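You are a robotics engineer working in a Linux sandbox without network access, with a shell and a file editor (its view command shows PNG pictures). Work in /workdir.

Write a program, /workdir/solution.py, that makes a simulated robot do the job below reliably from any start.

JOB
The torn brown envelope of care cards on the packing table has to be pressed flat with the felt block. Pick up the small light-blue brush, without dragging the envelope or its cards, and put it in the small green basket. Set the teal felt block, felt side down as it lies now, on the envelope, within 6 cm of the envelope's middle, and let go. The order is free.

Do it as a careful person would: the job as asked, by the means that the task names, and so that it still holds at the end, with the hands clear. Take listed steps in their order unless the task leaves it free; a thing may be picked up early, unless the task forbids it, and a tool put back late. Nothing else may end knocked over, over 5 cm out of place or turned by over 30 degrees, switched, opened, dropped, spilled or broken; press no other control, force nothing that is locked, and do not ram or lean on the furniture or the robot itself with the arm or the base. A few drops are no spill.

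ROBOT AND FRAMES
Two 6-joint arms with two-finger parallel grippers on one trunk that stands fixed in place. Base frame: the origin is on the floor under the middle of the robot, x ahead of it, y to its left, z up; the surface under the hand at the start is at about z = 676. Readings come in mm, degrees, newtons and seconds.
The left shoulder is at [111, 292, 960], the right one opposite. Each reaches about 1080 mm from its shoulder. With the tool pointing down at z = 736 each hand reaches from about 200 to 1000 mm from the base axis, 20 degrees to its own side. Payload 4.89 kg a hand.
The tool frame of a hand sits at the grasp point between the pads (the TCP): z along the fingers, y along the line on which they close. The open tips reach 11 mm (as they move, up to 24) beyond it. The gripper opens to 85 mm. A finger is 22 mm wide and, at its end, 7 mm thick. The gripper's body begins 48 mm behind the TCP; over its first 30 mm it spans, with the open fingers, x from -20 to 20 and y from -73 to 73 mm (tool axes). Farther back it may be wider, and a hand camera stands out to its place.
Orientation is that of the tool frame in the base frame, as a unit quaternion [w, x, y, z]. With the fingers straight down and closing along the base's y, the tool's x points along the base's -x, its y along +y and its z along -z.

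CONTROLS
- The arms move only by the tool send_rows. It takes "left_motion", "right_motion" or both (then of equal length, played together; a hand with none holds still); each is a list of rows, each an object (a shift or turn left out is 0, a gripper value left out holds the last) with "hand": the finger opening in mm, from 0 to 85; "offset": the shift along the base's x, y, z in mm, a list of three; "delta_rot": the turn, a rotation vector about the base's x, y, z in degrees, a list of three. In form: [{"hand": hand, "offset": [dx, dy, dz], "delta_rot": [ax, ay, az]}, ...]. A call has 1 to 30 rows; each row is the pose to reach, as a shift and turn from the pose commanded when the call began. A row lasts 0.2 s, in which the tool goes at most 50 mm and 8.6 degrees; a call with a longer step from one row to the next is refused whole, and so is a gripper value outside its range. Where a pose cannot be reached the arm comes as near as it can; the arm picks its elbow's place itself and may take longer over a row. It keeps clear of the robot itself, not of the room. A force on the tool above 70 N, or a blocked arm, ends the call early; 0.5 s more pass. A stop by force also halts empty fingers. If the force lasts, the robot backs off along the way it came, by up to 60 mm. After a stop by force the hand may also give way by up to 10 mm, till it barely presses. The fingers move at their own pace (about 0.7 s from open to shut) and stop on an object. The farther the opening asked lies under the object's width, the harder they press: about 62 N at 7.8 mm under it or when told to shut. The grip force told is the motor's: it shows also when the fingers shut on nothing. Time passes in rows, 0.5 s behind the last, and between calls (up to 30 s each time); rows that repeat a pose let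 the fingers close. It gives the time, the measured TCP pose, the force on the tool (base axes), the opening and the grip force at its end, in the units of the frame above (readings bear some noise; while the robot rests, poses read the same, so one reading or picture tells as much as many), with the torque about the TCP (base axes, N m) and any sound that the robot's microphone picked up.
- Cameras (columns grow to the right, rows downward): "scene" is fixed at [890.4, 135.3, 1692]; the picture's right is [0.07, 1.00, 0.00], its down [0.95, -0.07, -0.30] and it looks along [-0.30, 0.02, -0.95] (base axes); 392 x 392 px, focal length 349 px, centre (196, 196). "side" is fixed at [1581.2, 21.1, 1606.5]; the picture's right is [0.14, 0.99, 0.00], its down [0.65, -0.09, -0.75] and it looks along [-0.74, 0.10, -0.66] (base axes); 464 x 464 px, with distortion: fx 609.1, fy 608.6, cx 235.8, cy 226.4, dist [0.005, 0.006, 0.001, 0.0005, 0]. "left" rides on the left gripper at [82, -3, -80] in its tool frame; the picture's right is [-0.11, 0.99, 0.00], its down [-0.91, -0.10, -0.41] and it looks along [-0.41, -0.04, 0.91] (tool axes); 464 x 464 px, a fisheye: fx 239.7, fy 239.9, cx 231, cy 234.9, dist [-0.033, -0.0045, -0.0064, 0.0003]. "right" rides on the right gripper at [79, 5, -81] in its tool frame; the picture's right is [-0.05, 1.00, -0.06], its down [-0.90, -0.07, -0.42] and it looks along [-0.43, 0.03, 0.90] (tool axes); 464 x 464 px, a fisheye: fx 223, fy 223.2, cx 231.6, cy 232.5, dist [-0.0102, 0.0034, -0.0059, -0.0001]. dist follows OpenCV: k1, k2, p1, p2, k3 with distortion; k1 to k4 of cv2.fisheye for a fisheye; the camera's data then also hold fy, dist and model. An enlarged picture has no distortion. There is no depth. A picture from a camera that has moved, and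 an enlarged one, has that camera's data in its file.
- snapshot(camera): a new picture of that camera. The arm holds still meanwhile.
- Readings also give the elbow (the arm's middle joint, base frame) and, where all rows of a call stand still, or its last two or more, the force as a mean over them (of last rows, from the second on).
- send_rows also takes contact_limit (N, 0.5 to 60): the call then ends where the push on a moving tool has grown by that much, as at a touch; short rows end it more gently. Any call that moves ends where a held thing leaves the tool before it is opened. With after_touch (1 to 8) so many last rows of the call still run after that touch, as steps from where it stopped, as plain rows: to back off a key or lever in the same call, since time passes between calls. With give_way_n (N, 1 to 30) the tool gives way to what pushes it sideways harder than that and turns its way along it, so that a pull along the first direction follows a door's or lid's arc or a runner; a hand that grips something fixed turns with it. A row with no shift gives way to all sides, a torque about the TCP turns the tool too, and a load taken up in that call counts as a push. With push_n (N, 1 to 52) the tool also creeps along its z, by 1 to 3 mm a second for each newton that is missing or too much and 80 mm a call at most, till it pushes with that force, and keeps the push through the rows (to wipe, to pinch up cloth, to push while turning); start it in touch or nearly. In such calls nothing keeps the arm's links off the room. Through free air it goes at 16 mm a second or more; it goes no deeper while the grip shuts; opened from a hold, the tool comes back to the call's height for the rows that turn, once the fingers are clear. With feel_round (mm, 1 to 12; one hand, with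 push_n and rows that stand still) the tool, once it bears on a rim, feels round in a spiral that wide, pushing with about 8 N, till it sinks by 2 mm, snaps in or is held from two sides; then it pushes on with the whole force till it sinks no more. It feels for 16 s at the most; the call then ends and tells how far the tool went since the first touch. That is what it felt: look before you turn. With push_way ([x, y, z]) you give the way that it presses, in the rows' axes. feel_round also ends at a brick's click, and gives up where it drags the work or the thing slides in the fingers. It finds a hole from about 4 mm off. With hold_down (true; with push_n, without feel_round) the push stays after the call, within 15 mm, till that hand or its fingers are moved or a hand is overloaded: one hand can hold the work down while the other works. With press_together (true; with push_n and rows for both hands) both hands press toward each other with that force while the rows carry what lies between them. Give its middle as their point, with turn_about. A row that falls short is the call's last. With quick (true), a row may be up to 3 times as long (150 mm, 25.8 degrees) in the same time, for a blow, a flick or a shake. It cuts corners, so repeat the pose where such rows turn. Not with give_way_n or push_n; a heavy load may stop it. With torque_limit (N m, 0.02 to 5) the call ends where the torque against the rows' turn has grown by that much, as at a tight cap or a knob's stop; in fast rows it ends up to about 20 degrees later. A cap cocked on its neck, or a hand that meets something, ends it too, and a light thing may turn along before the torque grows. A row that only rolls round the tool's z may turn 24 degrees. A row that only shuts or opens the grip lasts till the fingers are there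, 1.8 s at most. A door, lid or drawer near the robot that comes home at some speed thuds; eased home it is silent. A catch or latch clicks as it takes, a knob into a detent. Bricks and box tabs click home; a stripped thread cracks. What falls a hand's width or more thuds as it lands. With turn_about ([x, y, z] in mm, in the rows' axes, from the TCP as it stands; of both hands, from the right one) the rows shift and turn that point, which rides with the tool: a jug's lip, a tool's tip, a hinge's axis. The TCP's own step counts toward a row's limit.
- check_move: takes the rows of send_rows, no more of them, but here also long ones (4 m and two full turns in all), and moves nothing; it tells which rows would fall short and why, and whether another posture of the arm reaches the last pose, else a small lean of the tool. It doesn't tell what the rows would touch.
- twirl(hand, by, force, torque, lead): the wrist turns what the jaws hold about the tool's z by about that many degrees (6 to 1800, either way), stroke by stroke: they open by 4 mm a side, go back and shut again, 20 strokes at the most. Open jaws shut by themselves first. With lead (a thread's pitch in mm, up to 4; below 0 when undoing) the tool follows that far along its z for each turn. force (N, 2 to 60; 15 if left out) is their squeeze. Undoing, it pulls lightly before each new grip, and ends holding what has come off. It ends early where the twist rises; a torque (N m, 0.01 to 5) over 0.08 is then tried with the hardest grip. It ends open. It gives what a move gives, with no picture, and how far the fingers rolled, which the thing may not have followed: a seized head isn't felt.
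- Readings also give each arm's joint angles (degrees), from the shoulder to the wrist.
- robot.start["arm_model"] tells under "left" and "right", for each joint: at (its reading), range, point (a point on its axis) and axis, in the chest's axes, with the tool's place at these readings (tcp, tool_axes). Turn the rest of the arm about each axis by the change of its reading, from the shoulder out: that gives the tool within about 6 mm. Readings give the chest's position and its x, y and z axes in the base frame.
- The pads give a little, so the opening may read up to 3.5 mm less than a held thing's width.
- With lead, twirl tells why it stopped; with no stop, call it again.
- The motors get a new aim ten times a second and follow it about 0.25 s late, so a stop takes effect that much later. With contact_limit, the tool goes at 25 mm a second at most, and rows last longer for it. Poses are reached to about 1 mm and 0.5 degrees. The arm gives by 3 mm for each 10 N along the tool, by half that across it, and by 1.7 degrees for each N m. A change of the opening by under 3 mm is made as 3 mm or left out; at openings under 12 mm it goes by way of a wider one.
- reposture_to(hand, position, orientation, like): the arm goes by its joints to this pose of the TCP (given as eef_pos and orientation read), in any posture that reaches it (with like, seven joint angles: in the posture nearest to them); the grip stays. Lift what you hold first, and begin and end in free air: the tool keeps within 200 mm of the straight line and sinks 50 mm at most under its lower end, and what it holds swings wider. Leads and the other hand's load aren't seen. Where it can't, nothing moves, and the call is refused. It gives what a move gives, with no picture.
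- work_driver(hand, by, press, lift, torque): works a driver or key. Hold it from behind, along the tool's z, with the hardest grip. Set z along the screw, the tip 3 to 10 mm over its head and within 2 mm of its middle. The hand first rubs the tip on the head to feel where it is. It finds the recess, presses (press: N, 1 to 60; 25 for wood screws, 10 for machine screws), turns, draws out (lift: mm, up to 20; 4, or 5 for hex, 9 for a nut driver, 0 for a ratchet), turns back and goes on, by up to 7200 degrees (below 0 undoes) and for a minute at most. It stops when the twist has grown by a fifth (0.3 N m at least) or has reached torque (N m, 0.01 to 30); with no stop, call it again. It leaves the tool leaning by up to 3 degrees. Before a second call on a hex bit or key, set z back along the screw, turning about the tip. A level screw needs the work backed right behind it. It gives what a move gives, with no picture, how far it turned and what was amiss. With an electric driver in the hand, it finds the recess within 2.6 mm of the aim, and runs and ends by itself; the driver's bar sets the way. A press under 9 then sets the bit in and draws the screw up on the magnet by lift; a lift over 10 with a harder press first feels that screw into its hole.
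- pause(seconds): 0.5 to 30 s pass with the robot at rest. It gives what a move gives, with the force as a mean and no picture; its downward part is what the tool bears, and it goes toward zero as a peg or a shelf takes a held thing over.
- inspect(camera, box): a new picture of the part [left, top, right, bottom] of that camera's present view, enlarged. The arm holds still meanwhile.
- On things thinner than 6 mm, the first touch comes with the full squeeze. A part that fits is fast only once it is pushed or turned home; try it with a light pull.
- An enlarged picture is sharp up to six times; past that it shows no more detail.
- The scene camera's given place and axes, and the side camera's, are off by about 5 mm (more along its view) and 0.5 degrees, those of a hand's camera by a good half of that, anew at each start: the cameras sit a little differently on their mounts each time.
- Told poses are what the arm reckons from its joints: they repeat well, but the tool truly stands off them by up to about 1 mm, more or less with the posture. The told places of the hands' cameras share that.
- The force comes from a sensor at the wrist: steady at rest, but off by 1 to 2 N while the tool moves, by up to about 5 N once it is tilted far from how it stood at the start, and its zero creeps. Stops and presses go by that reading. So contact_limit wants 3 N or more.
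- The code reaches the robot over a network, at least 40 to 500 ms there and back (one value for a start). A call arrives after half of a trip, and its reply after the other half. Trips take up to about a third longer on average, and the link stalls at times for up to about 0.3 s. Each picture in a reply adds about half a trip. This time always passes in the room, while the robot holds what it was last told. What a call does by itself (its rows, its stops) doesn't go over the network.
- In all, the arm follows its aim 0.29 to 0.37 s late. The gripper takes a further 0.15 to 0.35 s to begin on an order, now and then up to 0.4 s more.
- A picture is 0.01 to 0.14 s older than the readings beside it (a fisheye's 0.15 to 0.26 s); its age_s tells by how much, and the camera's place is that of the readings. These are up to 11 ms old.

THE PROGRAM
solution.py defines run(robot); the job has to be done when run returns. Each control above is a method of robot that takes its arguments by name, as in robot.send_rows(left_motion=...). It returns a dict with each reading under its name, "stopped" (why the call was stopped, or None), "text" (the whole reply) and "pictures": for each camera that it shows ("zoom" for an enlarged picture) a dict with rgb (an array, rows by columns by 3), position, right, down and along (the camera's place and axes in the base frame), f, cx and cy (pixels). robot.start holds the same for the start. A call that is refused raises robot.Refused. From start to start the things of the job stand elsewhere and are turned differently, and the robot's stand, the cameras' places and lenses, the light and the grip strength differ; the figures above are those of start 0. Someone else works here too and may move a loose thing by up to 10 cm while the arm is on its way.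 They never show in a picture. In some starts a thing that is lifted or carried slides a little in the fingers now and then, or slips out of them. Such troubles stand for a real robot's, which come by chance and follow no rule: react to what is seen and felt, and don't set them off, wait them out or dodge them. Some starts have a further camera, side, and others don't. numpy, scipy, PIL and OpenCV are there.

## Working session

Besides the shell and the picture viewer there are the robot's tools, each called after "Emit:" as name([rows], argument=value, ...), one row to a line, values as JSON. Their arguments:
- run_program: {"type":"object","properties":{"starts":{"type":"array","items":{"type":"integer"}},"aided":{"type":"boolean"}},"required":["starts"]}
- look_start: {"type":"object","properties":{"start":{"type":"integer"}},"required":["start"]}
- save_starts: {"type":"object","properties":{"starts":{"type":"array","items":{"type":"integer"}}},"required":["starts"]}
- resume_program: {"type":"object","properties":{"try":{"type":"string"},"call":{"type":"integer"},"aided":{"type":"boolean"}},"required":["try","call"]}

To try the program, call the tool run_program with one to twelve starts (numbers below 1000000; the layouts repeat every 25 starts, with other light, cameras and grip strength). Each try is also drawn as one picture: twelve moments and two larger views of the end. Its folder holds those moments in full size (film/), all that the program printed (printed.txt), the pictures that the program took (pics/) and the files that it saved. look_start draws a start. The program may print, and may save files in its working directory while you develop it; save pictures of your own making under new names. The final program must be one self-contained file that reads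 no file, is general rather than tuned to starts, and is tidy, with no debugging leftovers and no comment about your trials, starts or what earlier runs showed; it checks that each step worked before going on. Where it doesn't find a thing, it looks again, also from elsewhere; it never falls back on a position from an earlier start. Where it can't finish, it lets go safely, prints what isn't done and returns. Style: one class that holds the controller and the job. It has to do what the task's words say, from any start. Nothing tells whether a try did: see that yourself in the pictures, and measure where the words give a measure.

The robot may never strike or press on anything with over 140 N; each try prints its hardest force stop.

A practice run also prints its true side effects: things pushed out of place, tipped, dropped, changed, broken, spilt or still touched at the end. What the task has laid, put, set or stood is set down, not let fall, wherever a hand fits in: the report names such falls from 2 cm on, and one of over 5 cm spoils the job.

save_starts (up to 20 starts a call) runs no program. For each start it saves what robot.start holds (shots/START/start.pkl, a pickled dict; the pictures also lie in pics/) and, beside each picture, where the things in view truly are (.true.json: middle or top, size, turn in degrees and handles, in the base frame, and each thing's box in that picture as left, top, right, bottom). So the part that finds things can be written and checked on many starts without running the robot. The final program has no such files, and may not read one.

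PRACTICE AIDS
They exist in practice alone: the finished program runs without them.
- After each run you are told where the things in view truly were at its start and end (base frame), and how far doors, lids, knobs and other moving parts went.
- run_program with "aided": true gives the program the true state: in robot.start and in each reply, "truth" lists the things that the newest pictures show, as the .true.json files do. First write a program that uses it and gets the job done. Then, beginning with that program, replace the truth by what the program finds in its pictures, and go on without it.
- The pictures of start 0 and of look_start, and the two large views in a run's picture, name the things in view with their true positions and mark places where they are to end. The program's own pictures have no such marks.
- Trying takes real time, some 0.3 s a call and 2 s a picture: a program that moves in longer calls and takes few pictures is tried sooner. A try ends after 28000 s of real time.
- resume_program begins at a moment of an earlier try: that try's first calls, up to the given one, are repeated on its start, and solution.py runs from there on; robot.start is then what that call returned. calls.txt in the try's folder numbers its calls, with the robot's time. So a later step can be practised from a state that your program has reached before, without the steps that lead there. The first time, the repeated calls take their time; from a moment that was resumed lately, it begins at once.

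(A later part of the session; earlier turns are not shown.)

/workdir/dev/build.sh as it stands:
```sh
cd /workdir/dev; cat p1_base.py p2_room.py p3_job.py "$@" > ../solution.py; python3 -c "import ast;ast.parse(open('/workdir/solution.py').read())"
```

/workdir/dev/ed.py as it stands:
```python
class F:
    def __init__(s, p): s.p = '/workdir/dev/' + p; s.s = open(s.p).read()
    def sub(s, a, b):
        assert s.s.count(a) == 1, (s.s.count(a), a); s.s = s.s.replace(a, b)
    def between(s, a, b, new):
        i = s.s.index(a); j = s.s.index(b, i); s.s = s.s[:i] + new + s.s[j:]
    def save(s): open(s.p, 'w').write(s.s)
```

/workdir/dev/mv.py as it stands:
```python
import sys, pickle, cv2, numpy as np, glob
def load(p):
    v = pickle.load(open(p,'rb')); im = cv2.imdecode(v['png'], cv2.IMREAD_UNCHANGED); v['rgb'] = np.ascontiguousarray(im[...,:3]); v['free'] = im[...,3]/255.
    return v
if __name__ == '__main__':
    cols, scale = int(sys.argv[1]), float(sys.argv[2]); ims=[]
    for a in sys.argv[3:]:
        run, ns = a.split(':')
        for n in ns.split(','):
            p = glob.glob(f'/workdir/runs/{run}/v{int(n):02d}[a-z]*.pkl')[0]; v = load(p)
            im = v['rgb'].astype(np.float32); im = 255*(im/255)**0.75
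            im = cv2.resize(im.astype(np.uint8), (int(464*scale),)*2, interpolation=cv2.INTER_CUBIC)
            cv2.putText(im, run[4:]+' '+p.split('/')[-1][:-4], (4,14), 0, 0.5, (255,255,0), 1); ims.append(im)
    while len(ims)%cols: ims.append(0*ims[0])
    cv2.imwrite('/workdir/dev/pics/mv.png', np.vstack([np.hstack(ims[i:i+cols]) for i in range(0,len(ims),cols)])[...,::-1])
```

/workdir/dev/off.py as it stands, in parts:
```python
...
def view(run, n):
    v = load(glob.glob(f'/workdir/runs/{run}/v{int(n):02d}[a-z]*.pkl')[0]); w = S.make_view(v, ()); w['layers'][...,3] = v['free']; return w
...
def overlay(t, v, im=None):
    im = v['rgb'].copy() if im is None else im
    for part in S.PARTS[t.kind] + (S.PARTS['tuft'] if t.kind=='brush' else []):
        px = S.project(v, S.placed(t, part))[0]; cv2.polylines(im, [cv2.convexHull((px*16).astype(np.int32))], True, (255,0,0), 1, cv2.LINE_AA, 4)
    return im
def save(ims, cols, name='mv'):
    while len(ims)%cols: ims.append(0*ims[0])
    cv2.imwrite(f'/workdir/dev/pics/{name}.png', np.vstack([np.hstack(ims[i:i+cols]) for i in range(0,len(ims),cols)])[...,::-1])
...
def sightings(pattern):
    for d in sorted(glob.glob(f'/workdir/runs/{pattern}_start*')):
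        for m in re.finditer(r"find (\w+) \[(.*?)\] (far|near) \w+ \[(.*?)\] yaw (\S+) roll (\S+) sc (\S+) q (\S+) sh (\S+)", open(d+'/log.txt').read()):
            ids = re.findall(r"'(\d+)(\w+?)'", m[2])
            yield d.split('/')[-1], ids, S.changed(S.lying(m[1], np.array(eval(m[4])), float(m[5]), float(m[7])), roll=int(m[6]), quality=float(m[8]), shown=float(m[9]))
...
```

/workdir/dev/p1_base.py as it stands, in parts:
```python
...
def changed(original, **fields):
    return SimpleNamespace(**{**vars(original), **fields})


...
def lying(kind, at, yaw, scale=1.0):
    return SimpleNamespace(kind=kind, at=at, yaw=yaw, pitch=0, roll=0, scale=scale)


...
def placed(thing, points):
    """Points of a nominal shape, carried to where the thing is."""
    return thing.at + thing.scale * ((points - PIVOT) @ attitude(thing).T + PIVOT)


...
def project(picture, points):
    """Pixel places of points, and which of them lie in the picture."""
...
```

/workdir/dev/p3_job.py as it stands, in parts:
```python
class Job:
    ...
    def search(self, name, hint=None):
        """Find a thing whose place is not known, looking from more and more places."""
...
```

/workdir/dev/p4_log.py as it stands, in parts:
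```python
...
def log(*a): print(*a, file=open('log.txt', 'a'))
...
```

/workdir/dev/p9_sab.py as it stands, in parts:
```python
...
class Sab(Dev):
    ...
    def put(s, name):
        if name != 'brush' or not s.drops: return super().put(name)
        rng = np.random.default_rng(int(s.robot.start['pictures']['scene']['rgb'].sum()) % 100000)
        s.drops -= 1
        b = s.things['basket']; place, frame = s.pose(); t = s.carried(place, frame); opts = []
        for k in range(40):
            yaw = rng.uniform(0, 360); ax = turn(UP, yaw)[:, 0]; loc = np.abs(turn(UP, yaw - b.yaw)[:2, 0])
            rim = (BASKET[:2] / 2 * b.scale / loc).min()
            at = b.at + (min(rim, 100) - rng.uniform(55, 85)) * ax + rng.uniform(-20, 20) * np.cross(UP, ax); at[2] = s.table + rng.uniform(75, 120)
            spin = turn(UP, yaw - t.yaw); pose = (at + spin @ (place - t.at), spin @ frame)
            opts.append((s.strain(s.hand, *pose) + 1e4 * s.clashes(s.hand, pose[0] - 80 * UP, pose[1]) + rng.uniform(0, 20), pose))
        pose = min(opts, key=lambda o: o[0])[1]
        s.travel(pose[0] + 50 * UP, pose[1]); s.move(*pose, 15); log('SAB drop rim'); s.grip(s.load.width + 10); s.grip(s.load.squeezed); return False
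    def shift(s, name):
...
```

Emit:
run_program(starts=[405,401,404,406,407,409,410,411])

```text
start 405: the program ran to its end; ended at 118 s after 44 calls; force stops 0; side effects: block lies mostly off the cloth; picture: runs/024_start405/film.png
truly, at the start (base frame, mm): small blue brush middle [968.0, -70.0, 719.0], turned 19.0 degrees; small green basket top [602.0, -237.0, 705.0], turned 89.0 degrees; teal felt block middle [755.0, 73.0, 719.0], turned -44.0 degrees; torn brown envelope middle [919.0, -18.0, 702.0]; small green basket middle [602.0, -237.0, 729.0], turned 89.0 degrees; bare quilted pillow middle [754.0, 378.0, 748.0]
truly, at the end (base frame, mm): small blue brush middle [610.0, -245.0, 723.0], turned -93.0 degrees; small green basket top [602.0, -237.0, 705.0], turned 89.0 degrees; teal felt block middle [755.0, 73.0, 719.0], turned -44.0 degrees; torn brown envelope middle [919.0, -18.0, 702.0]; small green basket middle [602.0, -237.0, 729.0], turned 89.0 degrees; bare quilted pillow middle [754.0, 378.0, 748.0]
truly, parts that move: tape roller turns from 0 (shut) to 360 (open) degrees: 0 at the start, 0 to 0 on the way, 0 at the end; tape drum turns from 0 (shut) to 360 (open) degrees: 0 at the start, 0 to 0 on the way, 0 at the end
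The brush slipped out of the fingers.
{'brush'}

start 401: the program ran to its end; ended at 71 s after 26 calls; force stops 0; side effects: brush was dropped, not set down; block lies mostly off the cloth; small blue brush was let fall 5 cm into its place; picture: runs/024_start401/film.png
truly, at the start (base frame, mm): small blue brush middle [956.0, 74.0, 714.0], turned 18.0 degrees; small green basket top [592.0, -90.0, 701.0], turned 89.0 degrees; teal felt block middle [478.0, 375.0, 713.0], turned -80.0 degrees; torn brown envelope middle [907.0, 126.0, 698.0]; small green basket middle [592.0, -90.0, 725.0], turned 89.0 degrees; bare quilted pillow middle [744.0, 519.0, 744.0]
truly, at the end (base frame, mm): small blue brush middle [606.0, -152.0, 750.0], turned -75.0 degrees; small green basket top [592.0, -90.0, 701.0], turned 89.0 degrees; teal felt block middle [478.0, 375.0, 713.0], turned -80.0 degrees; torn brown envelope middle [907.0, 126.0, 699.0]; lint roller middle [373.0, -524.0, 723.0], turned 47.0 degrees
truly, parts that move: tape roller turns from 0 (shut) to 360 (open) degrees: -0 at the start, -0 to -0 on the way, -0 at the end; tape drum turns from 0 (shut) to 360 (open) degrees: -0 at the start, -0 to -0 on the way, -0 at the end
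The brush slipped out of the fingers.
Trouble with the brush: the brush is out of reach
Trouble with the brush: the brush is out of reach
Trouble with the brush: the brush is out of reach
set()

start 404: the program ran to its end; ended at 75 s after 28 calls; force stops 0; side effects: block lies mostly off the cloth; small blue brush was let fall 4 cm into its place; picture: runs/024_start404/film.png
truly, at the start (base frame, mm): small blue brush middle [996.0, 84.0, 784.0], turned 22.0 degrees; small green basket top [612.0, -122.0, 770.0], turned 93.0 degrees; teal felt block middle [484.0, 207.0, 782.0], turned -111.0 degrees; torn brown envelope middle [940.0, 137.0, 767.0]; small green basket middle [612.0, -122.0, 796.0], turned 93.0 degrees; bare quilted pillow middle [733.0, 553.0, 817.0]
truly, at the end (base frame, mm): small blue brush middle [569.0, -187.0, 822.0], turned -99.0 degrees; small green basket top [612.0, -122.0, 770.0], turned 93.0 degrees; teal felt block middle [484.0, 207.0, 782.0], turned -111.0 degrees; torn brown envelope middle [940.0, 137.0, 767.0]; lint roller middle [398.0, -574.0, 792.0], turned 95.0 degrees
truly, parts that move: tape roller turns from 0 (shut) to 360 (open) degrees: 0 at the start, 0 to 0 on the way, 0 at the end; tape drum turns from 0 (shut) to 360 (open) degrees: 0 at the start, 0 to 0 on the way, 0 at the end
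The brush slipped out of the fingers.
Trouble with the brush: the brush is out of reach
Trouble with the brush: the brush is out of reach
Trouble with the brush: the brush is out of reach
set()

start 406: the program ran to its end; ended at 80 s after 27 calls; force stops 0; side effects: block lies mostly off the cloth; small blue brush was let fall 4 cm into its place; picture: runs/024_start406/film.png
truly, at the start (base frame, mm): small blue brush middle [921.0, 74.0, 772.0], turned 23.0 degrees; small green basket top [544.0, -131.0, 758.0], turned 93.0 degrees; teal felt block middle [584.0, 200.0, 772.0], turned 111.0 degrees; torn brown envelope middle [864.0, 125.0, 755.0]; small green basket middle [544.0, -131.0, 782.0], turned 93.0 degrees; bare quilted pillow middle [659.0, 533.0, 804.0]
truly, at the end (base frame, mm): small blue brush middle [487.0, -83.0, 800.0], turned 176.0 degrees; small green basket top [544.0, -131.0, 758.0], turned 93.0 degrees; teal felt block middle [584.0, 200.0, 772.0], turned 111.0 degrees; torn brown envelope middle [864.0, 125.0, 755.0]; small green basket middle [544.0, -131.0, 782.0], turned 93.0 degrees; bare quilted pillow middle [659.0, 533.0, 804.0]
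truly, parts that move: tape roller turns from 0 (shut) to 360 (open) degrees: 0 at the start, 0 to 0 on the way, 0 at the end; tape drum turns from 0 (shut) to 360 (open) degrees: 0 at the start, 0 to 0 on the way, 0 at the end
The brush slipped out of the fingers.
Trouble with the brush: the brush is out of reach
Trouble with the brush: the brush is out of reach
Trouble with the brush: the brush is out of reach
set()

start 407: the program ran to its end; ended at 72 s after 26 calls; force stops 0; side effects: block lies mostly off the cloth; small blue brush was let fall 4 cm into its place; picture: runs/024_start407/film.png
truly, at the start (base frame, mm): small blue brush middle [972.0, -28.0, 757.0], turned 14.0 degrees; small green basket top [569.0, -172.0, 743.0], turned 84.0 degrees; teal felt block middle [701.0, 14.0, 757.0], turned 92.0 degrees; torn brown envelope middle [925.0, 31.0, 740.0]; small green basket middle [569.0, -172.0, 769.0], turned 84.0 degrees
truly, at the end (base frame, mm): small blue brush middle [592.0, -215.0, 779.0], turned -74.0 degrees; small green basket top [569.0, -172.0, 743.0], turned 84.0 degrees; teal felt block middle [701.0, 14.0, 757.0], turned 92.0 degrees; torn brown envelope middle [925.0, 31.0, 741.0]; small green basket middle [569.0, -172.0, 769.0], turned 84.0 degrees; lint roller middle [322.0, -575.0, 766.0], turned 73.0 degrees
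truly, parts that move: tape roller turns from 0 (shut) to 360 (open) degrees: 0 at the start, 0 to 0 on the way, 0 at the end; tape drum turns from 0 (shut) to 360 (open) degrees: 0 at the start, 0 to 0 on the way, 0 at the end
The brush slipped out of the fingers.
{'brush'}

start 409: the program ran to its end; ended at 78 s after 26 calls; force stops 0; side effects: block lies mostly off the cloth; small blue brush was let fall 5 cm into its place; picture: runs/024_start409/film.png
truly, at the start (base frame, mm): small blue brush middle [957.0, -8.0, 791.0], turned 21.0 degrees; small green basket top [565.0, -207.0, 775.0], turned 91.0 degrees; teal felt block middle [644.0, 33.0, 788.0], turned -83.0 degrees; torn brown envelope middle [901.0, 46.0, 772.0]; small green basket middle [565.0, -207.0, 801.0], turned 91.0 degrees
truly, at the end (base frame, mm): small blue brush middle [629.0, -262.0, 819.0], turned -41.0 degrees; small green basket top [565.0, -209.0, 775.0], turned 91.0 degrees; teal felt block middle [644.0, 33.0, 788.0], turned -83.0 degrees; torn brown envelope middle [901.0, 46.0, 773.0]; small green basket middle [565.0, -209.0, 801.0], turned 91.0 degrees; bare quilted pillow middle [703.0, 471.0, 824.0]
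truly, parts that move: tape roller turns from 0 (shut) to 360 (open) degrees: -0 at the start, -0 to -0 on the way, -0 at the end; tape drum turns from 0 (shut) to 360 (open) degrees: -0 at the start, -0 to -0 on the way, -0 at the end
The brush slipped out of the fingers.
Trouble with the brush: the brush is out of reach
Trouble with the brush: the brush is out of reach
Trouble with the brush: the brush is out of reach
set()

start 410: the program ran to its end; ended at 74 s after 26 calls; force stops 0; side effects: brush was dropped, not set down; block lies mostly off the cloth; small blue brush was let fall 8 cm into its place; picture: runs/024_start410/film.png
truly, at the start (base frame, mm): small blue brush middle [945.0, 7.0, 701.0], turned 23.0 degrees; small green basket top [596.0, -184.0, 687.0], turned 93.0 degrees; teal felt block middle [449.0, 233.0, 700.0], turned 93.0 degrees; torn brown envelope middle [893.0, 54.0, 685.0]; small green basket middle [596.0, -184.0, 710.0], turned 93.0 degrees; bare quilted pillow middle [701.0, 433.0, 730.0]
truly, at the end (base frame, mm): small blue brush middle [544.0, -233.0, 725.0], turned -107.0 degrees; small green basket top [593.0, -186.0, 687.0], turned 93.0 degrees; teal felt block middle [449.0, 233.0, 700.0], turned 93.0 degrees; torn brown envelope middle [893.0, 54.0, 685.0]; bare quilted pillow middle [701.0, 433.0, 730.0]; small green basket middle [593.0, -186.0, 710.0], turned 93.0 degrees; lint roller middle [467.0, -606.0, 708.0], turned 84.0 degrees
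truly, parts that move: tape roller turns from 0 (shut) to 360 (open) degrees: -0 at the start, -0 to -0 on the way, -0 at the end; tape drum turns from 0 (shut) to 360 (open) degrees: -0 at the start, -0 to -0 on the way, -0 at the end
The brush slipped out of the fingers.
Trouble with the brush: the brush is out of reach
Trouble with the brush: the brush is out of reach
Trouble with the brush: the brush is out of reach
set()

start 411: the program ran to its end; ended at 70 s after 26 calls; force stops 0; side effects: brush was dropped, not set down; block lies mostly off the cloth; small blue brush was let fall 5 cm into its place; picture: runs/024_start411/film.png
truly, at the start (base frame, mm): small blue brush middle [896.0, 33.0, 765.0], turned 20.0 degrees; small green basket top [509.0, -155.0, 752.0], turned 90.0 degrees; teal felt block middle [464.0, 4.0, 766.0], turned -143.0 degrees; torn brown envelope middle [843.0, 87.0, 749.0]; small green basket middle [509.0, -155.0, 776.0], turned 90.0 degrees; bare quilted pillow middle [655.0, 506.0, 799.0]
truly, at the end (base frame, mm): small blue brush middle [550.0, -181.0, 799.0], turned -28.0 degrees; small green basket top [509.0, -155.0, 752.0], turned 90.0 degrees; teal felt block middle [464.0, 4.0, 766.0], turned -143.0 degrees; torn brown envelope middle [843.0, 87.0, 749.0]; bare quilted pillow middle [655.0, 506.0, 799.0]; small green basket middle [509.0, -155.0, 776.0], turned 90.0 degrees
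truly, parts that move: tape roller turns from 0 (shut) to 360 (open) degrees: 0 at the start, 0 to 0 on the way, 0 at the end; tape drum turns from 0 (shut) to 360 (open) degrees: 0 at the start, 0 to 0 on the way, 0 at the end
The brush slipped out of the fingers.
Trouble with the brush: the brush is out of reach
Trouble with the brush: the brush is out of reach
Trouble with the brush: the brush is out of reach
set()
```

```bash
cd /workdir/dev; for d in ../runs/024_*; do echo $d; sed -n '/SAB drop/,$p' $d/log.txt | grep "find\|grasp\|lowered" | cut -c1-130; done; cat > t.py <<'E'
from off import *
ims=[]
for d in sorted(glob.glob('/workdir/runs/024_*')):
    L=open(d+'/log.txt').read().split('SAB drop')[1]
    m=re.search(r"find brush \['(\d+)\w+'.*?\] (?:far|near) \w+ \[(.*?)\] yaw (\S+) roll (\S+) sc (\S+) q (\S+) sh (\S+) p (\S+)",L)
    t=S.changed(S.lying('brush',np.array(eval(m[2])),float(m[3]),float(m[5])),roll=int(m[4]),pitch=float(m[8])); v=view(d.split('/')[-1],m[1])
    im=overlay(t,v); c=np.clip(S.project(v,t.at)[0].astype(int),150,464-150); im=cv2.resize(im[c[1]-150:c[1]+150,c[0]-150:c[0]+150],(380,380)); cv2.putText(im,d[-3:],(4,14),0,.5,(255,255,0),1); ims.append(im)
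save(ims,4)
E
python3 t.py
```

```text
../runs/024_start401
  find basket ['11left'] near basket [593.8, -90.0, 697.0] yaw 89 roll 0 sc 0.97 q 0.94 sh 0.93 p 0
  find brush ['11left'] near brush [600.9, -123.3, 701.4] yaw -74 roll 0 sc 0.93 q 0.80 sh 1.00 p -43
../runs/024_start404
  find basket ['11left'] near basket [612.6, -123.4, 764.4] yaw 93 roll 0 sc 1.08 q 0.94 sh 0.80 p 0
  find brush ['11left'] near brush [574.9, -154.5, 769.3] yaw -101 roll 0 sc 1.04 q 0.77 sh 1.00 p -44
../runs/024_start405
  find basket ['12right'] near basket [601.6, -236.4, 700.5] yaw 88 roll 0 sc 1.01 q 0.94 sh 0.98 p 0
  find brush ['12right'] near brush [597.2, -269.9, 705.1] yaw -142 roll 0 sc 1.02 q 0.81 sh 1.00 p -32
  grasp left cost 55 room 16 lean 25 twist -180 open 26 camz 108 0.5s 
  grasp right cost 48 room 16 lean 20 twist -180 open 26 camz 109 0.6s 
  find basket ['13right'] near None
  find brush ['13right'] near brush [598.6, -268.5, 705.1] yaw -142 roll 0 sc 1.02 q 0.81 sh 1.00 p -29
  grasp right cost 42 room 16 lean 20 twist -180 open 26 camz 109 0.5s 
  find brush ['14right'] near brush [597.8, -269.7, 705.1] yaw -142 roll 0 sc 1.02 q 0.67 sh 0.72 p -32
  find basket ['15right'] near basket [601.9, -235.7, 700.5] yaw 88 roll 0 sc 1.01 q 0.94 sh 0.87 p 0
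  lowered True high by 5.0
  find basket ['16right'] near basket [602.6, -235.8, 700.5] yaw 89 roll 0 sc 1.01 q 0.96 sh 1.00 p 0
  find brush ['16right'] near brush [614.2, -201.3, 705.1] yaw -100 roll 0 sc 1.02 q 0.81 sh 1.00 p 0
../runs/024_start406
  find basket ['11left'] near None
  find brush ['11left'] near brush [526.3, -65.7, 757.3] yaw 171 roll 100 sc 1.08 q 0.76 sh 1.00 p -36
../runs/024_start407
  find basket ['11right'] near basket [568.7, -173.1, 737.7] yaw 84 roll 0 sc 1.09 q 0.94 sh 0.92 p 0
  find block ['11right'] near block [699.1, 15.4, 737.7] yaw 92 roll 0 sc 1.09 q 0.92 sh 1.00 p 0
  find brush ['11right'] near brush [581.4, -177.1, 742.6] yaw -67 roll 180 sc 1.02 q 0.70 sh 1.00 p -23
../runs/024_start409
  find basket ['11left'] near None
  find brush ['11left'] near brush [599.4, -234.0, 775.2] yaw -43 roll -100 sc 1.15 q 0.77 sh 1.00 p -31
../runs/024_start410
  find basket ['11left'] near basket [593.0, -186.3, 682.5] yaw 92 roll 0 sc 0.97 q 0.93 sh 0.96 p 0
  find brush ['11left'] near brush [551.8, -197.1, 686.9] yaw -105 roll 100 sc 0.99 q 0.76 sh 1.00 p -24
../runs/024_start411
  find basket ['11left'] near basket [508.7, -156.2, 746.3] yaw 90 roll 0 sc 1.06 q 0.88 sh 0.99 p 0
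  find block ['11left'] near block [460.7, 10.0, 746.3] yaw 36 roll 0 sc 1.03 q 0.81 sh 1.00 p 0
  find brush ['11left'] near brush [524.3, -172.5, 751.1] yaw -31 roll 100 sc 1.02 q 0.65 sh 1.00 p -43
```

View /workdir/dev/pics/mv.png

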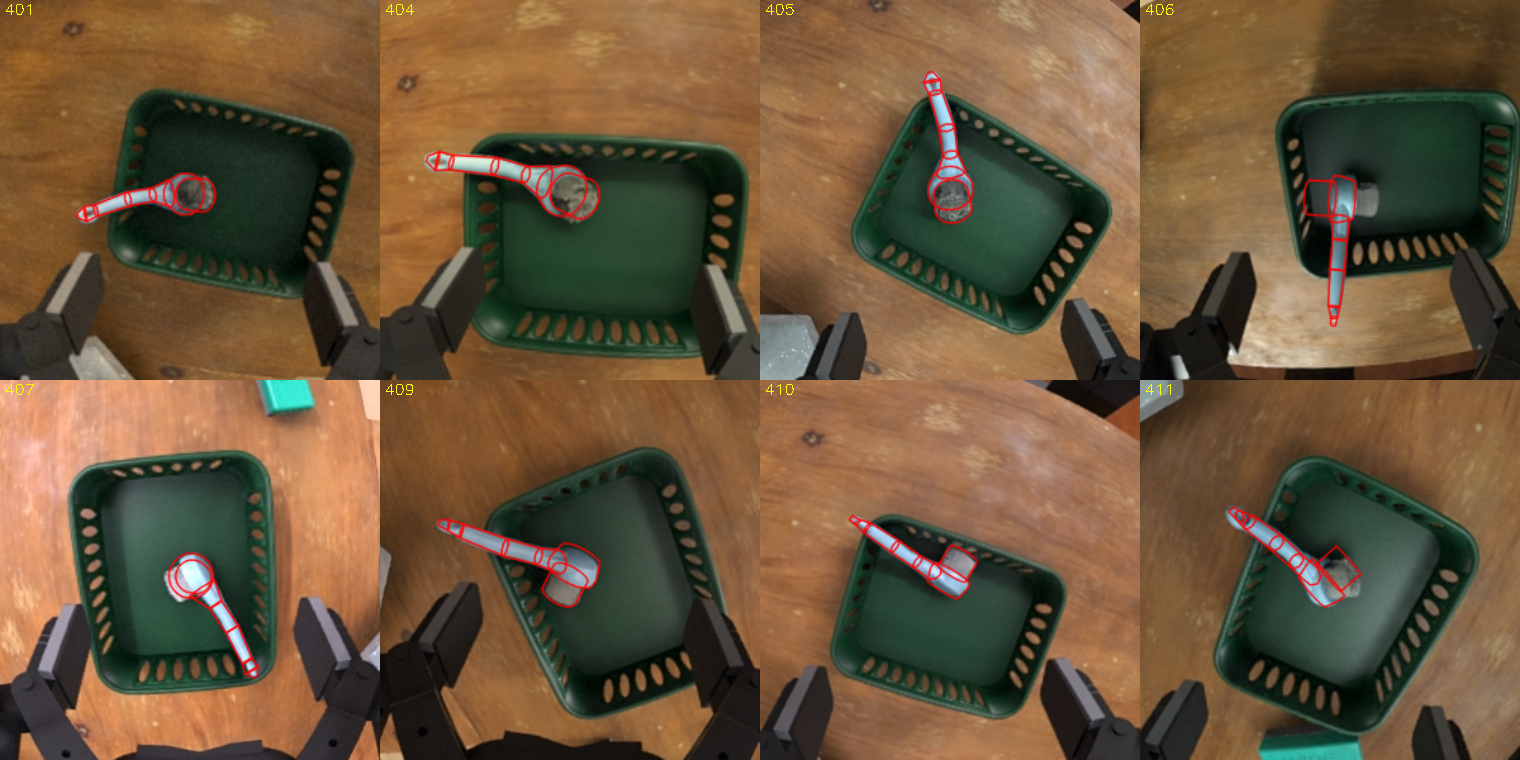

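```bash
cd /workdir/dev; cat > e.py <<'E'
from ed import F
f=F('p2_room.py')
f.between("        # A brush with its handle propped up","    elif not thing.roll:","""        # A brush that leans on the basket's rim is taken by its handle, wherever there is room.
        spots = [np.array([x, -5, 8.5]) for x in range(32, 90, 8)]
        ways = [(spot, 12, (placed(thing, spot) - thing.at)[2] / thing.scale - 13, flip, 0.3 * abs(spot[0] - 40))
                for spot in spots for flip in (0, 180)]
""")
f.save()
E
python3 e.py; sh build.sh p4_log.py p9_sab.py
```

```text
(no output)
```

Emit:
run_program(starts=[401,404,406,409,410,411])

```text
start 401: the program ran to its end; ended at 140 s after 48 calls; force stops 0; side effects: block lies mostly off the cloth; small blue brush was let fall 5 cm into its place; picture: runs/025_start401/film.png
truly, at the start (base frame, mm): small blue brush middle [956.0, 74.0, 714.0], turned 18.0 degrees; small green basket top [592.0, -90.0, 701.0], turned 89.0 degrees; teal felt block middle [478.0, 375.0, 713.0], turned -80.0 degrees; torn brown envelope middle [907.0, 126.0, 698.0]; small green basket middle [592.0, -90.0, 725.0], turned 89.0 degrees; bare quilted pillow middle [744.0, 519.0, 744.0]
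truly, at the end (base frame, mm): small blue brush middle [587.0, -97.0, 713.0], turned -112.0 degrees; small green basket top [592.0, -91.0, 701.0], turned 89.0 degrees; teal felt block middle [478.0, 375.0, 713.0], turned -80.0 degrees; torn brown envelope middle [907.0, 126.0, 699.0]; lint roller middle [373.0, -524.0, 723.0], turned 47.0 degrees
truly, parts that move: tape roller turns from 0 (shut) to 360 (open) degrees: -0 at the start, -0 to -0 on the way, -0 at the end; tape drum turns from 0 (shut) to 360 (open) degrees: -0 at the start, -0 to -0 on the way, -0 at the end
The brush slipped out of the fingers.
{'brush'}

start 404: the program ran to its end; ended at 147 s after 56 calls; force stops 0; side effects: block lies mostly off the cloth; picture: runs/025_start404/film.png
truly, at the start (base frame, mm): small blue brush middle [996.0, 84.0, 784.0], turned 22.0 degrees; small green basket top [612.0, -122.0, 770.0], turned 93.0 degrees; teal felt block middle [484.0, 207.0, 782.0], turned -111.0 degrees; torn brown envelope middle [940.0, 137.0, 767.0]; small green basket middle [612.0, -122.0, 796.0], turned 93.0 degrees; bare quilted pillow middle [733.0, 553.0, 817.0]
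truly, at the end (base frame, mm): small blue brush middle [607.0, -122.0, 788.0], turned 102.0 degrees; small green basket top [612.0, -123.0, 770.0], turned 93.0 degrees; teal felt block middle [484.0, 207.0, 782.0], turned -111.0 degrees; torn brown envelope middle [940.0, 137.0, 767.0]; lint roller middle [398.0, -574.0, 792.0], turned 95.0 degrees
truly, parts that move: tape roller turns from 0 (shut) to 360 (open) degrees: 0 at the start, 0 to 0 on the way, 0 at the end; tape drum turns from 0 (shut) to 360 (open) degrees: 0 at the start, 0 to 0 on the way, 0 at the end
The brush slipped out of the fingers.
{'brush'}

start 406: the program ran to its end; ended at 113 s after 33 calls; force stops 0; side effects: block lies mostly off the cloth; small blue brush was let fall 3 cm into its place; picture: runs/025_start406/film.png
truly, at the start (base frame, mm): small blue brush middle [921.0, 74.0, 772.0], turned 23.0 degrees; small green basket top [544.0, -131.0, 758.0], turned 93.0 degrees; teal felt block middle [584.0, 200.0, 772.0], turned 111.0 degrees; torn brown envelope middle [864.0, 125.0, 755.0]; small green basket middle [544.0, -131.0, 782.0], turned 93.0 degrees; bare quilted pillow middle [659.0, 533.0, 804.0]
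truly, at the end (base frame, mm): small blue brush middle [507.0, -74.0, 806.0], turned -165.0 degrees; small green basket top [542.0, -124.0, 758.0], turned 93.0 degrees; teal felt block middle [584.0, 200.0, 772.0], turned 111.0 degrees; torn brown envelope middle [864.0, 125.0, 755.0]; bare quilted pillow middle [659.0, 533.0, 804.0]; small green basket middle [542.0, -124.0, 782.0], turned 93.0 degrees
truly, parts that move: tape roller turns from 0 (shut) to 360 (open) degrees: 0 at the start, 0 to 0 on the way, 0 at the end; tape drum turns from 0 (shut) to 360 (open) degrees: 0 at the start, 0 to 0 on the way, 0 at the end
The brush slipped out of the fingers.
Trouble with the brush: the brush is out of reach
Trouble with the brush: the brush is out of reach
Trouble with the brush: the brush is out of reach
set()

start 409: the program ran to its end; ended at 257 s after 84 calls; force stops 0; side effects: block lies mostly off the cloth; picture: runs/025_start409/film.png
truly, at the start (base frame, mm): small blue brush middle [957.0, -8.0, 791.0], turned 21.0 degrees; small green basket top [565.0, -207.0, 775.0], turned 91.0 degrees; teal felt block middle [644.0, 33.0, 788.0], turned -83.0 degrees; torn brown envelope middle [901.0, 46.0, 772.0]; small green basket middle [565.0, -207.0, 801.0], turned 91.0 degrees
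truly, at the end (base frame, mm): small blue brush middle [565.0, -209.0, 795.0], turned -50.0 degrees; small green basket top [566.0, -207.0, 775.0], turned 91.0 degrees; teal felt block middle [644.0, 33.0, 788.0], turned -83.0 degrees; torn brown envelope middle [901.0, 46.0, 773.0]; small green basket middle [566.0, -207.0, 801.0], turned 91.0 degrees; bare quilted pillow middle [703.0, 471.0, 824.0]
truly, parts that move: tape roller turns from 0 (shut) to 360 (open) degrees: -0 at the start, -0 to -0 on the way, -0 at the end; tape drum turns from 0 (shut) to 360 (open) degrees: -0 at the start, -0 to -0 on the way, -0 at the end
The brush slipped out of the fingers.
{'brush'}

start 410: the program ran to its end; ended at 133 s after 46 calls; force stops 0; side effects: brush was dropped, not set down; block lies mostly off the cloth; small blue brush was let fall 5 cm into its place; picture: runs/025_start410/film.png
truly, at the start (base frame, mm): small blue brush middle [945.0, 7.0, 701.0], turned 23.0 degrees; small green basket top [596.0, -184.0, 687.0], turned 93.0 degrees; teal felt block middle [449.0, 233.0, 700.0], turned 93.0 degrees; torn brown envelope middle [893.0, 54.0, 685.0]; small green basket middle [596.0, -184.0, 710.0], turned 93.0 degrees; bare quilted pillow middle [701.0, 433.0, 730.0]
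truly, at the end (base frame, mm): small blue brush middle [599.0, -186.0, 704.0], turned -105.0 degrees; small green basket top [595.0, -185.0, 687.0], turned 93.0 degrees; teal felt block middle [449.0, 233.0, 700.0], turned 93.0 degrees; torn brown envelope middle [893.0, 54.0, 685.0]; bare quilted pillow middle [701.0, 433.0, 730.0]; small green basket middle [595.0, -185.0, 710.0], turned 93.0 degrees; lint roller middle [467.0, -606.0, 708.0], turned 84.0 degrees
truly, parts that move: tape roller turns from 0 (shut) to 360 (open) degrees: -0 at the start, -0 to -0 on the way, -0 at the end; tape drum turns from 0 (shut) to 360 (open) degrees: -0 at the start, -0 to -0 on the way, -0 at the end
The brush slipped out of the fingers.
{'brush'}

start 411: the program ran to its end; ended at 633 s after 151 calls; force stops 0; side effects: block lies mostly off the cloth; small blue brush was let fall 5 cm into its place; picture: runs/025_start411/film.png
truly, at the start (base frame, mm): small blue brush middle [896.0, 33.0, 765.0], turned 20.0 degrees; small green basket top [509.0, -155.0, 752.0], turned 90.0 degrees; teal felt block middle [464.0, 4.0, 766.0], turned -143.0 degrees; torn brown envelope middle [843.0, 87.0, 749.0]; small green basket middle [509.0, -155.0, 776.0], turned 90.0 degrees; bare quilted pillow middle [655.0, 506.0, 799.0]
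truly, at the end (base frame, mm): small blue brush middle [555.0, -156.0, 805.0], turned 7.0 degrees; small green basket top [509.0, -155.0, 752.0], turned 90.0 degrees; teal felt block middle [464.0, 4.0, 766.0], turned -143.0 degrees; torn brown envelope middle [843.0, 87.0, 749.0]; bare quilted pillow middle [655.0, 506.0, 799.0]; small green basket middle [509.0, -155.0, 776.0], turned 90.0 degrees
truly, parts that move: tape roller turns from 0 (shut) to 360 (open) degrees: 0 at the start, 0 to 0 on the way, 0 at the end; tape drum turns from 0 (shut) to 360 (open) degrees: 0 at the start, 0 to 0 on the way, 0 at the end
The brush slipped out of the fingers.
set()
```

```bash
cd /workdir/dev; for d in ../runs/025_*; do echo $d; sed -n '/SAB drop/,$p' $d/log.txt | grep "find brush\|grasp\|lowered\|held\|stopped" | cut -c1-130; done
```

```text
../runs/025_start401
  find brush ['11left'] near brush [596.2, -115.7, 701.2] yaw -106 roll 0 sc 0.93 q 0.61 sh 1.00 p -23
  grasp left cost 24 room 8 lean 0 twist 0 open 41 camz 83 1.0s 
  grasp right cost 25 room 8 lean 0 twist 0 open 41 camz 85 1.1s 
  find brush ['12left'] near brush [582.0, -121.8, 701.2] yaw -117 roll 100 sc 0.93 q 0.66 sh 1.00 p -67
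  grasp left cost 45 room 45 lean 30 twist -180 open 41 camz 111 7.7s 
  find brush ['13left'] near brush [579.4, -119.1, 701.2] yaw -109 roll 100 sc 0.93 q 0.65 sh 1.00 p -33
  grasp left cost 22 room 19 lean 0 twist 0 open 41 camz 83 1.3s 
  find brush ['14left'] near brush [578.6, -119.8, 701.2] yaw -109 roll 100 sc 0.93 q 0.70 sh 1.00 p -34
  grasp left cost 18 room 20 lean 0 twist 0 open 41 camz 83 0.9s 
  find brush ['15left'] near brush [581.8, -120.6, 701.2] yaw -113 roll 100 sc 0.93 q 0.48 sh 1.00 p -18
  held 16left pitch -0 -> -0 dyaw 0
    125.8 left 30 [605.2, -96.9, 734.9] w 13.3 69.9 stopped in row 30 (left hand): touch
  lowered True high by -0.6
  find brush ['17left'] near brush [600.1, -61.9, 701.2] yaw -110 roll 100 sc 0.93 q 0.80 sh 1.00 p 8
../runs/025_start404
  find brush ['11left'] near brush [590.4, -150.9, 769.3] yaw -110 roll 0 sc 1.04 q 0.80 sh 1.00 p -38
  grasp left cost 48 room 23 lean 5 twist 0 open 26 camz 74 0.9s 
  grasp right cost 44 room 23 lean 5 twist 0 open 26 camz 76 0.9s 
  find brush ['12left'] near brush [587.6, -151.5, 769.3] yaw -110 roll 0 sc 1.04 q 0.80 sh 1.00 p -46
  grasp left cost 44 room 28 lean 10 twist 0 open 26 camz 67 2.4s 
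  find brush ['13left'] near brush [564.0, -197.9, 764.4] yaw -105 roll 0 sc 1.04 q 0.60 sh 0.83 p -31
  find brush ['14scene', '15side'] far brush [577.9, -155.8, 769.3] yaw -104 roll 0 sc 1.04 q 0.71 sh 0.99 p -47
  grasp left cost 61 room 60 lean 20 twist 0 open 42 camz 51 1.1s 
  grasp right cost 48 room 60 lean 20 twist -180 open 42 camz 106 3.4s 
  find brush ['16left'] near brush [587.8, -153.5, 769.3] yaw -111 roll 0 sc 1.04 q 0.79 sh 1.00 p -45
  grasp left cost 42 room 28 lean 5 twist 0 open 26 camz 74 1.8s 
  find brush ['17left'] near brush [587.1, -151.8, 769.3] yaw -110 roll 0 sc 1.04 q 0.80 sh 1.00 p -47
  grasp left cost 44 room 29 lean 10 twist 0 open 26 camz 67 2.7s 
  held 18left pitch -0 -> -0 dyaw 0
    132.7 left 30 [617.5, -116.1, 797.0] w 14.8 27.3 stopped in row 30 (left hand): touch
    133.9 left 10 [616.6, -115.5, 796.5] w 14.8 27.6 stopped in row 3 (left hand): touch
  lowered True high by 8.1
  find brush ['19left'] near brush [616.8, -167.7, 769.3] yaw 102 roll 0 sc 1.08 q 0.75 sh 1.00 p 0
../runs/025_start406
  find brush ['11left'] near brush [542.6, -62.4, 757.5] yaw -162 roll 0 sc 1.08 q 0.71 sh 1.00 p -47
  grasp left cost 54 room 55 lean 15 twist -180 open 43 camz 100 5.7s 
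  grasp right cost 48 room 55 lean 15 twist -180 open 43 camz 102 3.2s 
  find brush ['12left'] near brush [546.4, -64.7, 757.5] yaw -166 roll 0 sc 1.08 q 0.65 sh 1.00 p -31
  grasp left cost 126 room 46 lean 50 twist 0 open 43 camz 114 1.0s 
  find brush ['13left'] near brush [547.6, -61.7, 757.5] yaw -165 roll 0 sc 1.08 q 0.64 sh 1.00 p -29
../runs/025_start409
  find brush ['11left'] near brush [583.8, -242.6, 775.2] yaw -34 roll 0 sc 1.15 q 0.65 sh 1.00 p -25
  grasp right cost 40 room 38 lean 10 twist 180 open 44 camz 92 2.4s 
  find brush ['12right'] near None
  find brush ['13scene', '14side'] far None
  find brush ['15right'] far None
  find brush ['16scene', '17side', '18left', '19right'] far None
  find brush ['20scene', '21scene', '22scene', '23scene', '24scene', '25scene', '26side', '27side', '28side', '29side'] far None
  find brush ['30left'] far None
  find brush ['31left'] far None
  find brush ['32right'] far None
  find brush ['33right'] far None
  find brush ['34left'] far None
  find brush ['35right'] far None
  find brush ['13scene', '14side', '15right', '16scene', '17side', '18left', '19right', '20scene', '21scene', '22scene', '23scene'
  grasp right cost 44 room 19 lean 10 twist 0 open 28 camz 65 1.9s 
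  find brush ['36right'] near brush [583.4, -242.9, 775.2] yaw -36 roll 0 sc 1.15 q 0.73 sh 1.00 p -34
  grasp right cost 58 room 18 lean 25 twist 180 open 28 camz 105 2.9s 
  find brush ['37right'] near brush [580.6, -241.8, 775.2] yaw -36 roll 0 sc 1.15 q 0.65 sh 1.00 p -32
  grasp right cost 53 room 16 lean 25 twist 180 open 28 camz 105 1.2s 
  find brush ['38right'] near brush [581.6, -243.8, 775.2] yaw -35 roll 0 sc 1.15 q 0.72 sh 0.75 p -32
  held 39right pitch 0 -> 0 dyaw 0
    242.4 right 9 [553.2, -197.9, 801.3] w 15.6 66.6 stopped in row 5 (right hand): touch
  lowered True high by 1.6
  find brush ['40right'] near brush [534.0, -171.2, 775.2] yaw -50 roll 0 sc 1.11 q 0.71 sh 1.00 p 0
../runs/025_start410
  find brush ['11left'] near brush [555.4, -205.9, 686.8] yaw -113 roll 100 sc 0.98 q 0.67 sh 1.00 p -27
  grasp right cost 115 room 43 lean 40 twist 0 open 42 camz 110 1.5s 
  find brush ['12right'] near brush [555.9, -205.5, 686.9] yaw -114 roll 100 sc 0.98 q 0.68 sh 1.00 p -35
  grasp right cost 59 room 54 lean 15 twist -180 open 42 camz 97 2.8s 
  find brush ['13right'] near brush [558.8, -205.2, 686.8] yaw -114 roll 100 sc 0.98 q 0.64 sh 1.00 p -33
  grasp right cost 77 room 51 lean 30 twist -180 open 42 camz 107 2.1s 
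  find brush ['14right'] near brush [558.0, -208.0, 686.8] yaw -113 roll 100 sc 0.98 q 0.64 sh 1.00 p -35
  held 15right pitch -0 -> -0 dyaw 0
    120.7 right 4 [597.6, -229.5, 712.4] w 10.4 62.2 stopped in row 4 (right hand): touch
  lowered True high by -4.0
  find brush ['16right'] near brush [606.1, -146.0, 686.8] yaw -104 roll 100 sc 0.98 q 0.71 sh 1.00 p 8
../runs/025_start411
  find brush ['11left'] near brush [524.6, -158.3, 751.1] yaw 17 roll 0 sc 1.02 q 0.65 sh 1.00 p -30
  grasp left cost 59 room 42 lean 5 twist 0 open 42 camz 79 1.5s 
  grasp right cost 56 room 42 lean 5 twist 0 open 42 camz 73 1.2s 
  find brush ['12left'] near brush [520.4, -157.6, 751.1] yaw 10 roll 0 sc 1.02 q 0.69 sh 1.00 p -43
  grasp left cost 23 room 21 lean 0 twist 0 open 42 camz 87 1.2s 
  find brush ['13left'] near brush [524.7, -155.7, 751.1] yaw 9 roll 0 sc 1.02 q 0.71 sh 1.00 p -53
  grasp left cost 62 room 26 lean 40 twist -180 open 42 camz 120 3.9s 
  find brush ['14left'] near brush [521.5, -157.3, 751.1] yaw 10 roll 0 sc 1.02 q 0.69 sh 1.00 p -42
  grasp left cost 42 room 20 lean 0 twist 0 open 42 camz 87 1.6s 
  find brush ['15left'] near brush [524.9, -155.7, 751.1] yaw 9 roll 0 sc 1.02 q 0.71 sh 1.00 p -53
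  grasp left cost 62 room 26 lean 40 twist 180 open 42 camz 120 3.8s 
  grasp left cost 56 room 26 lean 40 twist 180 open 42 camz 120 4.1s 
  grasp right cost 41 room 26 lean 10 twist 0 open 42 camz 66 3.0s 
  find brush ['16left'] near brush [521.9, -157.2, 751.1] yaw 10 roll 0 sc 1.02 q 0.68 sh 1.00 p -42
  grasp left cost 43 room 20 lean 0 twist 0 open 42 camz 87 1.9s 
  find brush ['17left'] near brush [525.0, -155.7, 751.1] yaw 9 roll 0 sc 1.02 q 0.71 sh 1.00 p -53
  grasp left cost 62 room 26 lean 40 twist 180 open 42 camz 120 3.9s 
  find brush ['18left'] near brush [522.3, -157.3, 751.1] yaw 10 roll 0 sc 1.02 q 0.69 sh 1.00 p -42
  grasp left cost 49 room 20 lean 0 twist 0 open 26 camz 87 2.0s 
  find brush ['19left'] near brush [524.3, -154.9, 751.1] yaw 9 roll 0 sc 1.02 q 0.71 sh 1.00 p -53
  grasp left cost 60 room 26 lean 40 twist 180 open 42 camz 120 4.1s 
  grasp left cost 55 room 26 lean 40 twist 180 open 42 camz 120 4.3s 
  grasp right cost 41 room 26 lean 10 twist 0 open 42 camz 66 3.6s 
  find brush ['20left'] near brush [521.8, -157.4, 751.1] yaw 10 roll 0 sc 1.02 q 0.69 sh 1.00 p -42
  grasp left cost 47 room 20 lean 0 twist 0 open 26 camz 87 2.2s 
  find brush ['21left'] near brush [524.5, -155.3, 751.1] yaw 9 roll 0 sc 1.02 q 0.71 sh 1.00 p -53
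  grasp left cost 62 room 26 lean 40 twist 180 open 42 camz 120 4.3s 
  find brush ['22left'] near brush [521.7, -157.7, 751.1] yaw 10 roll 0 sc 1.02 q 0.67 sh 1.00 p -42
  grasp left cost 46 room 20 lean 0 twist 0 open 26 camz 87 1.9s 
  find brush ['23left'] near brush [524.5, -155.5, 751.1] yaw 9 roll 0 sc 1.02 q 0.71 sh 1.00 p -54
  grasp left cost 61 room 26 lean 40 twist -180 open 42 camz 120 4.1s 
  grasp left cost 55 room 26 lean 40 twist -180 open 42 camz 120 4.0s 
  grasp right cost 42 room 26 lean 10 twist 0 open 42 camz 66 3.3s 
  find brush ['24left'] near brush [522.2, -157.4, 751.1] yaw 10 roll 0 sc 1.02 q 0.68 sh 1.00 p -43
  grasp left cost 48 room 20 lean 0 twist 0 open 26 camz 87 2.0s 
  find brush ['25left'] near brush [524.7, -155.4, 751.1] yaw 9 roll 0 sc 1.02 q 0.71 sh 1.00 p -53
  grasp left cost 62 room 26 lean 40 twist -180 open 42 camz 120 3.8s 
  find brush ['26left'] near brush [522.3, -157.4, 751.1] yaw 10 roll 0 sc 1.02 q 0.69 sh 1.00 p -42
  grasp left cost 49 room 20 lean 0 twist 0 open 26 camz 87 2.0s 
  find brush ['27left'] near brush [524.7, -156.1, 751.1] yaw 9 roll 0 sc 1.02 q 0.70 sh 1.00 p -52
  grasp left cost 61 room 25 lean 40 twist -180 open 42 camz 120 3.8s 
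  grasp left cost 56 room 25 lean 40 twist -180 open 42 camz 120 3.6s 
  grasp right cost 41 room 25 lean 10 twist 0 open 42 camz 66 2.7s 
  find brush ['28left'] near brush [521.9, -157.4, 751.1] yaw 10 roll 0 sc 1.02 q 0.67 sh 1.00 p -43
  grasp left cost 40 room 20 lean 0 twist 0 open 42 camz 87 1.6s 
  find brush ['29left'] near brush [524.6, -156.2, 751.1] yaw 9 roll 0 sc 1.02 q 0.71 sh 1.00 p -53
  grasp left cost 62 room 26 lean 40 twist -180 open 42 camz 120 3.7s 
  find brush ['30left'] near brush [521.9, -158.0, 751.1] yaw 10 roll 0 sc 1.02 q 0.69 sh 1.00 p -43
  grasp left cost 45 room 20 lean 0 twist 0 open 26 camz 87 1.8s 
  find brush ['31left'] near brush [525.4, -155.3, 751.1] yaw 9 roll 0 sc 1.02 q 0.72 sh 1.00 p -53
  grasp left cost 62 room 26 lean 40 twist -180 open 42 camz 120 3.7s 
  grasp left cost 57 room 26 lean 40 twist -180 open 42 camz 120 3.7s 
  grasp right cost 42 room 26 lean 10 twist 0 open 42 camz 66 2.9s 
  find brush ['32left'] near brush [522.0, -157.4, 751.1] yaw 10 roll 0 sc 1.02 q 0.69 sh 1.00 p -43
  grasp left cost 44 room 21 lean 0 twist 0 open 42 camz 87 1.7s 
  find brush ['33left'] near brush [525.2, -155.6, 751.1] yaw 9 roll 0 sc 1.02 q 0.71 sh 1.00 p -53
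  grasp left cost 62 room 26 lean 40 twist 180 open 42 camz 120 3.8s 
  find brush ['34left'] near brush [522.4, -157.5, 751.1] yaw 10 roll 0 sc 1.02 q 0.69 sh 1.00 p -43
  grasp left cost 48 room 21 lean 0 twist 0 open 26 camz 87 2.0s 
  find brush ['35left'] near brush [524.7, -155.9, 751.1] yaw 9 roll 0 sc 1.02 q 0.71 sh 1.00 p -54
  grasp left cost 61 room 26 lean 40 twist 180 open 42 camz 120 3.7s 
  grasp left cost 56 room 26 lean 40 twist 180 open 42 camz 120 3.8s 
  grasp right cost 42 room 26 lean 10 twist 0 open 42 camz 66 3.0s 
  find brush ['36left'] near brush [521.9, -157.2, 751.1] yaw 10 roll 0 sc 1.02 q 0.67 sh 1.00 p -42
  grasp left cost 45 room 20 lean 0 twist 0 open 26 camz 87 1.8s 
  find brush ['37left'] near brush [524.6, -155.6, 751.1] yaw 9 roll 0 sc 1.02 q 0.71 sh 1.00 p -53
  grasp left cost 62 room 26 lean 40 twist -180 open 42 camz 120 3.8s 
  find brush ['38left'] near brush [521.6, -157.2, 751.1] yaw 10 roll 0 sc 1.02 q 0.68 sh 1.00 p -42
  grasp left cost 44 room 20 lean 0 twist 0 open 26 camz 87 1.7s 
  find brush ['39left'] near brush [524.5, -155.8, 751.1] yaw 9 roll 0 sc 1.02 q 0.72 sh 1.00 p -53
  grasp left cost 61 room 26 lean 40 twist 180 open 42 camz 120 3.7s 
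  grasp left cost 56 room 26 lean 40 twist 180 open 42 camz 120 3.9s 
  grasp right cost 41 room 26 lean 10 twist 0 open 42 camz 66 3.0s 
  find brush ['40left'] near brush [521.9, -157.4, 751.1] yaw 10 roll 0 sc 1.02 q 0.69 sh 1.00 p -42
  grasp left cost 45 room 20 lean 0 twist 0 open 26 camz 87 2.0s 
  find brush ['41left'] near brush [524.8, -155.4, 751.1] yaw 9 roll 0 sc 1.02 q 0.71 sh 1.00 p -52
  grasp left cost 61 room 25 lean 40 twist 180 open 42 camz 120 4.1s 
  find brush ['42left'] near brush [521.7, -157.3, 751.1] yaw 10 roll 0 sc 1.02 q 0.68 sh 1.00 p -42
  grasp left cost 44 room 20 lean 0 twist 0 open 26 camz 87 2.1s 
  find brush ['43left'] near brush [524.7, -155.8, 751.1] yaw 9 roll 0 sc 1.02 q 0.71 sh 1.00 p -53
  grasp left cost 61 room 26 lean 40 twist 180 open 42 camz 120 4.3s 
  grasp left cost 56 room 26 lean 40 twist 180 open 42 camz 120 4.2s 
  grasp right cost 41 room 26 lean 10 twist 0 open 42 camz 66 3.3s 
  find brush ['44left'] near brush [522.1, -157.4, 751.1] yaw 10 roll 0 sc 1.02 q 0.68 sh 1.00 p -43
  grasp left cost 45 room 21 lean 0 twist 0 open 26 camz 87 2.2s 
  find brush ['45left'] near brush [524.4, -155.7, 751.1] yaw 9 roll 0 sc 1.02 q 0.71 sh 1.00 p -53
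  grasp left cost 61 room 26 lean 40 twist 180 open 42 camz 120 4.5s 
  find brush ['46left'] near brush [522.1, -157.2, 751.1] yaw 10 roll 0 sc 1.02 q 0.68 sh 1.00 p -42
  grasp left cost 46 room 20 lean 0 twist 0 open 26 camz 87 2.3s 
  find brush ['47left'] near brush [524.2, -155.7, 751.1] yaw 9 roll 0 sc 1.02 q 0.71 sh 1.00 p -53
  grasp left cost 61 room 26 lean 40 twist 180 open 42 camz 120 4.4s 
```

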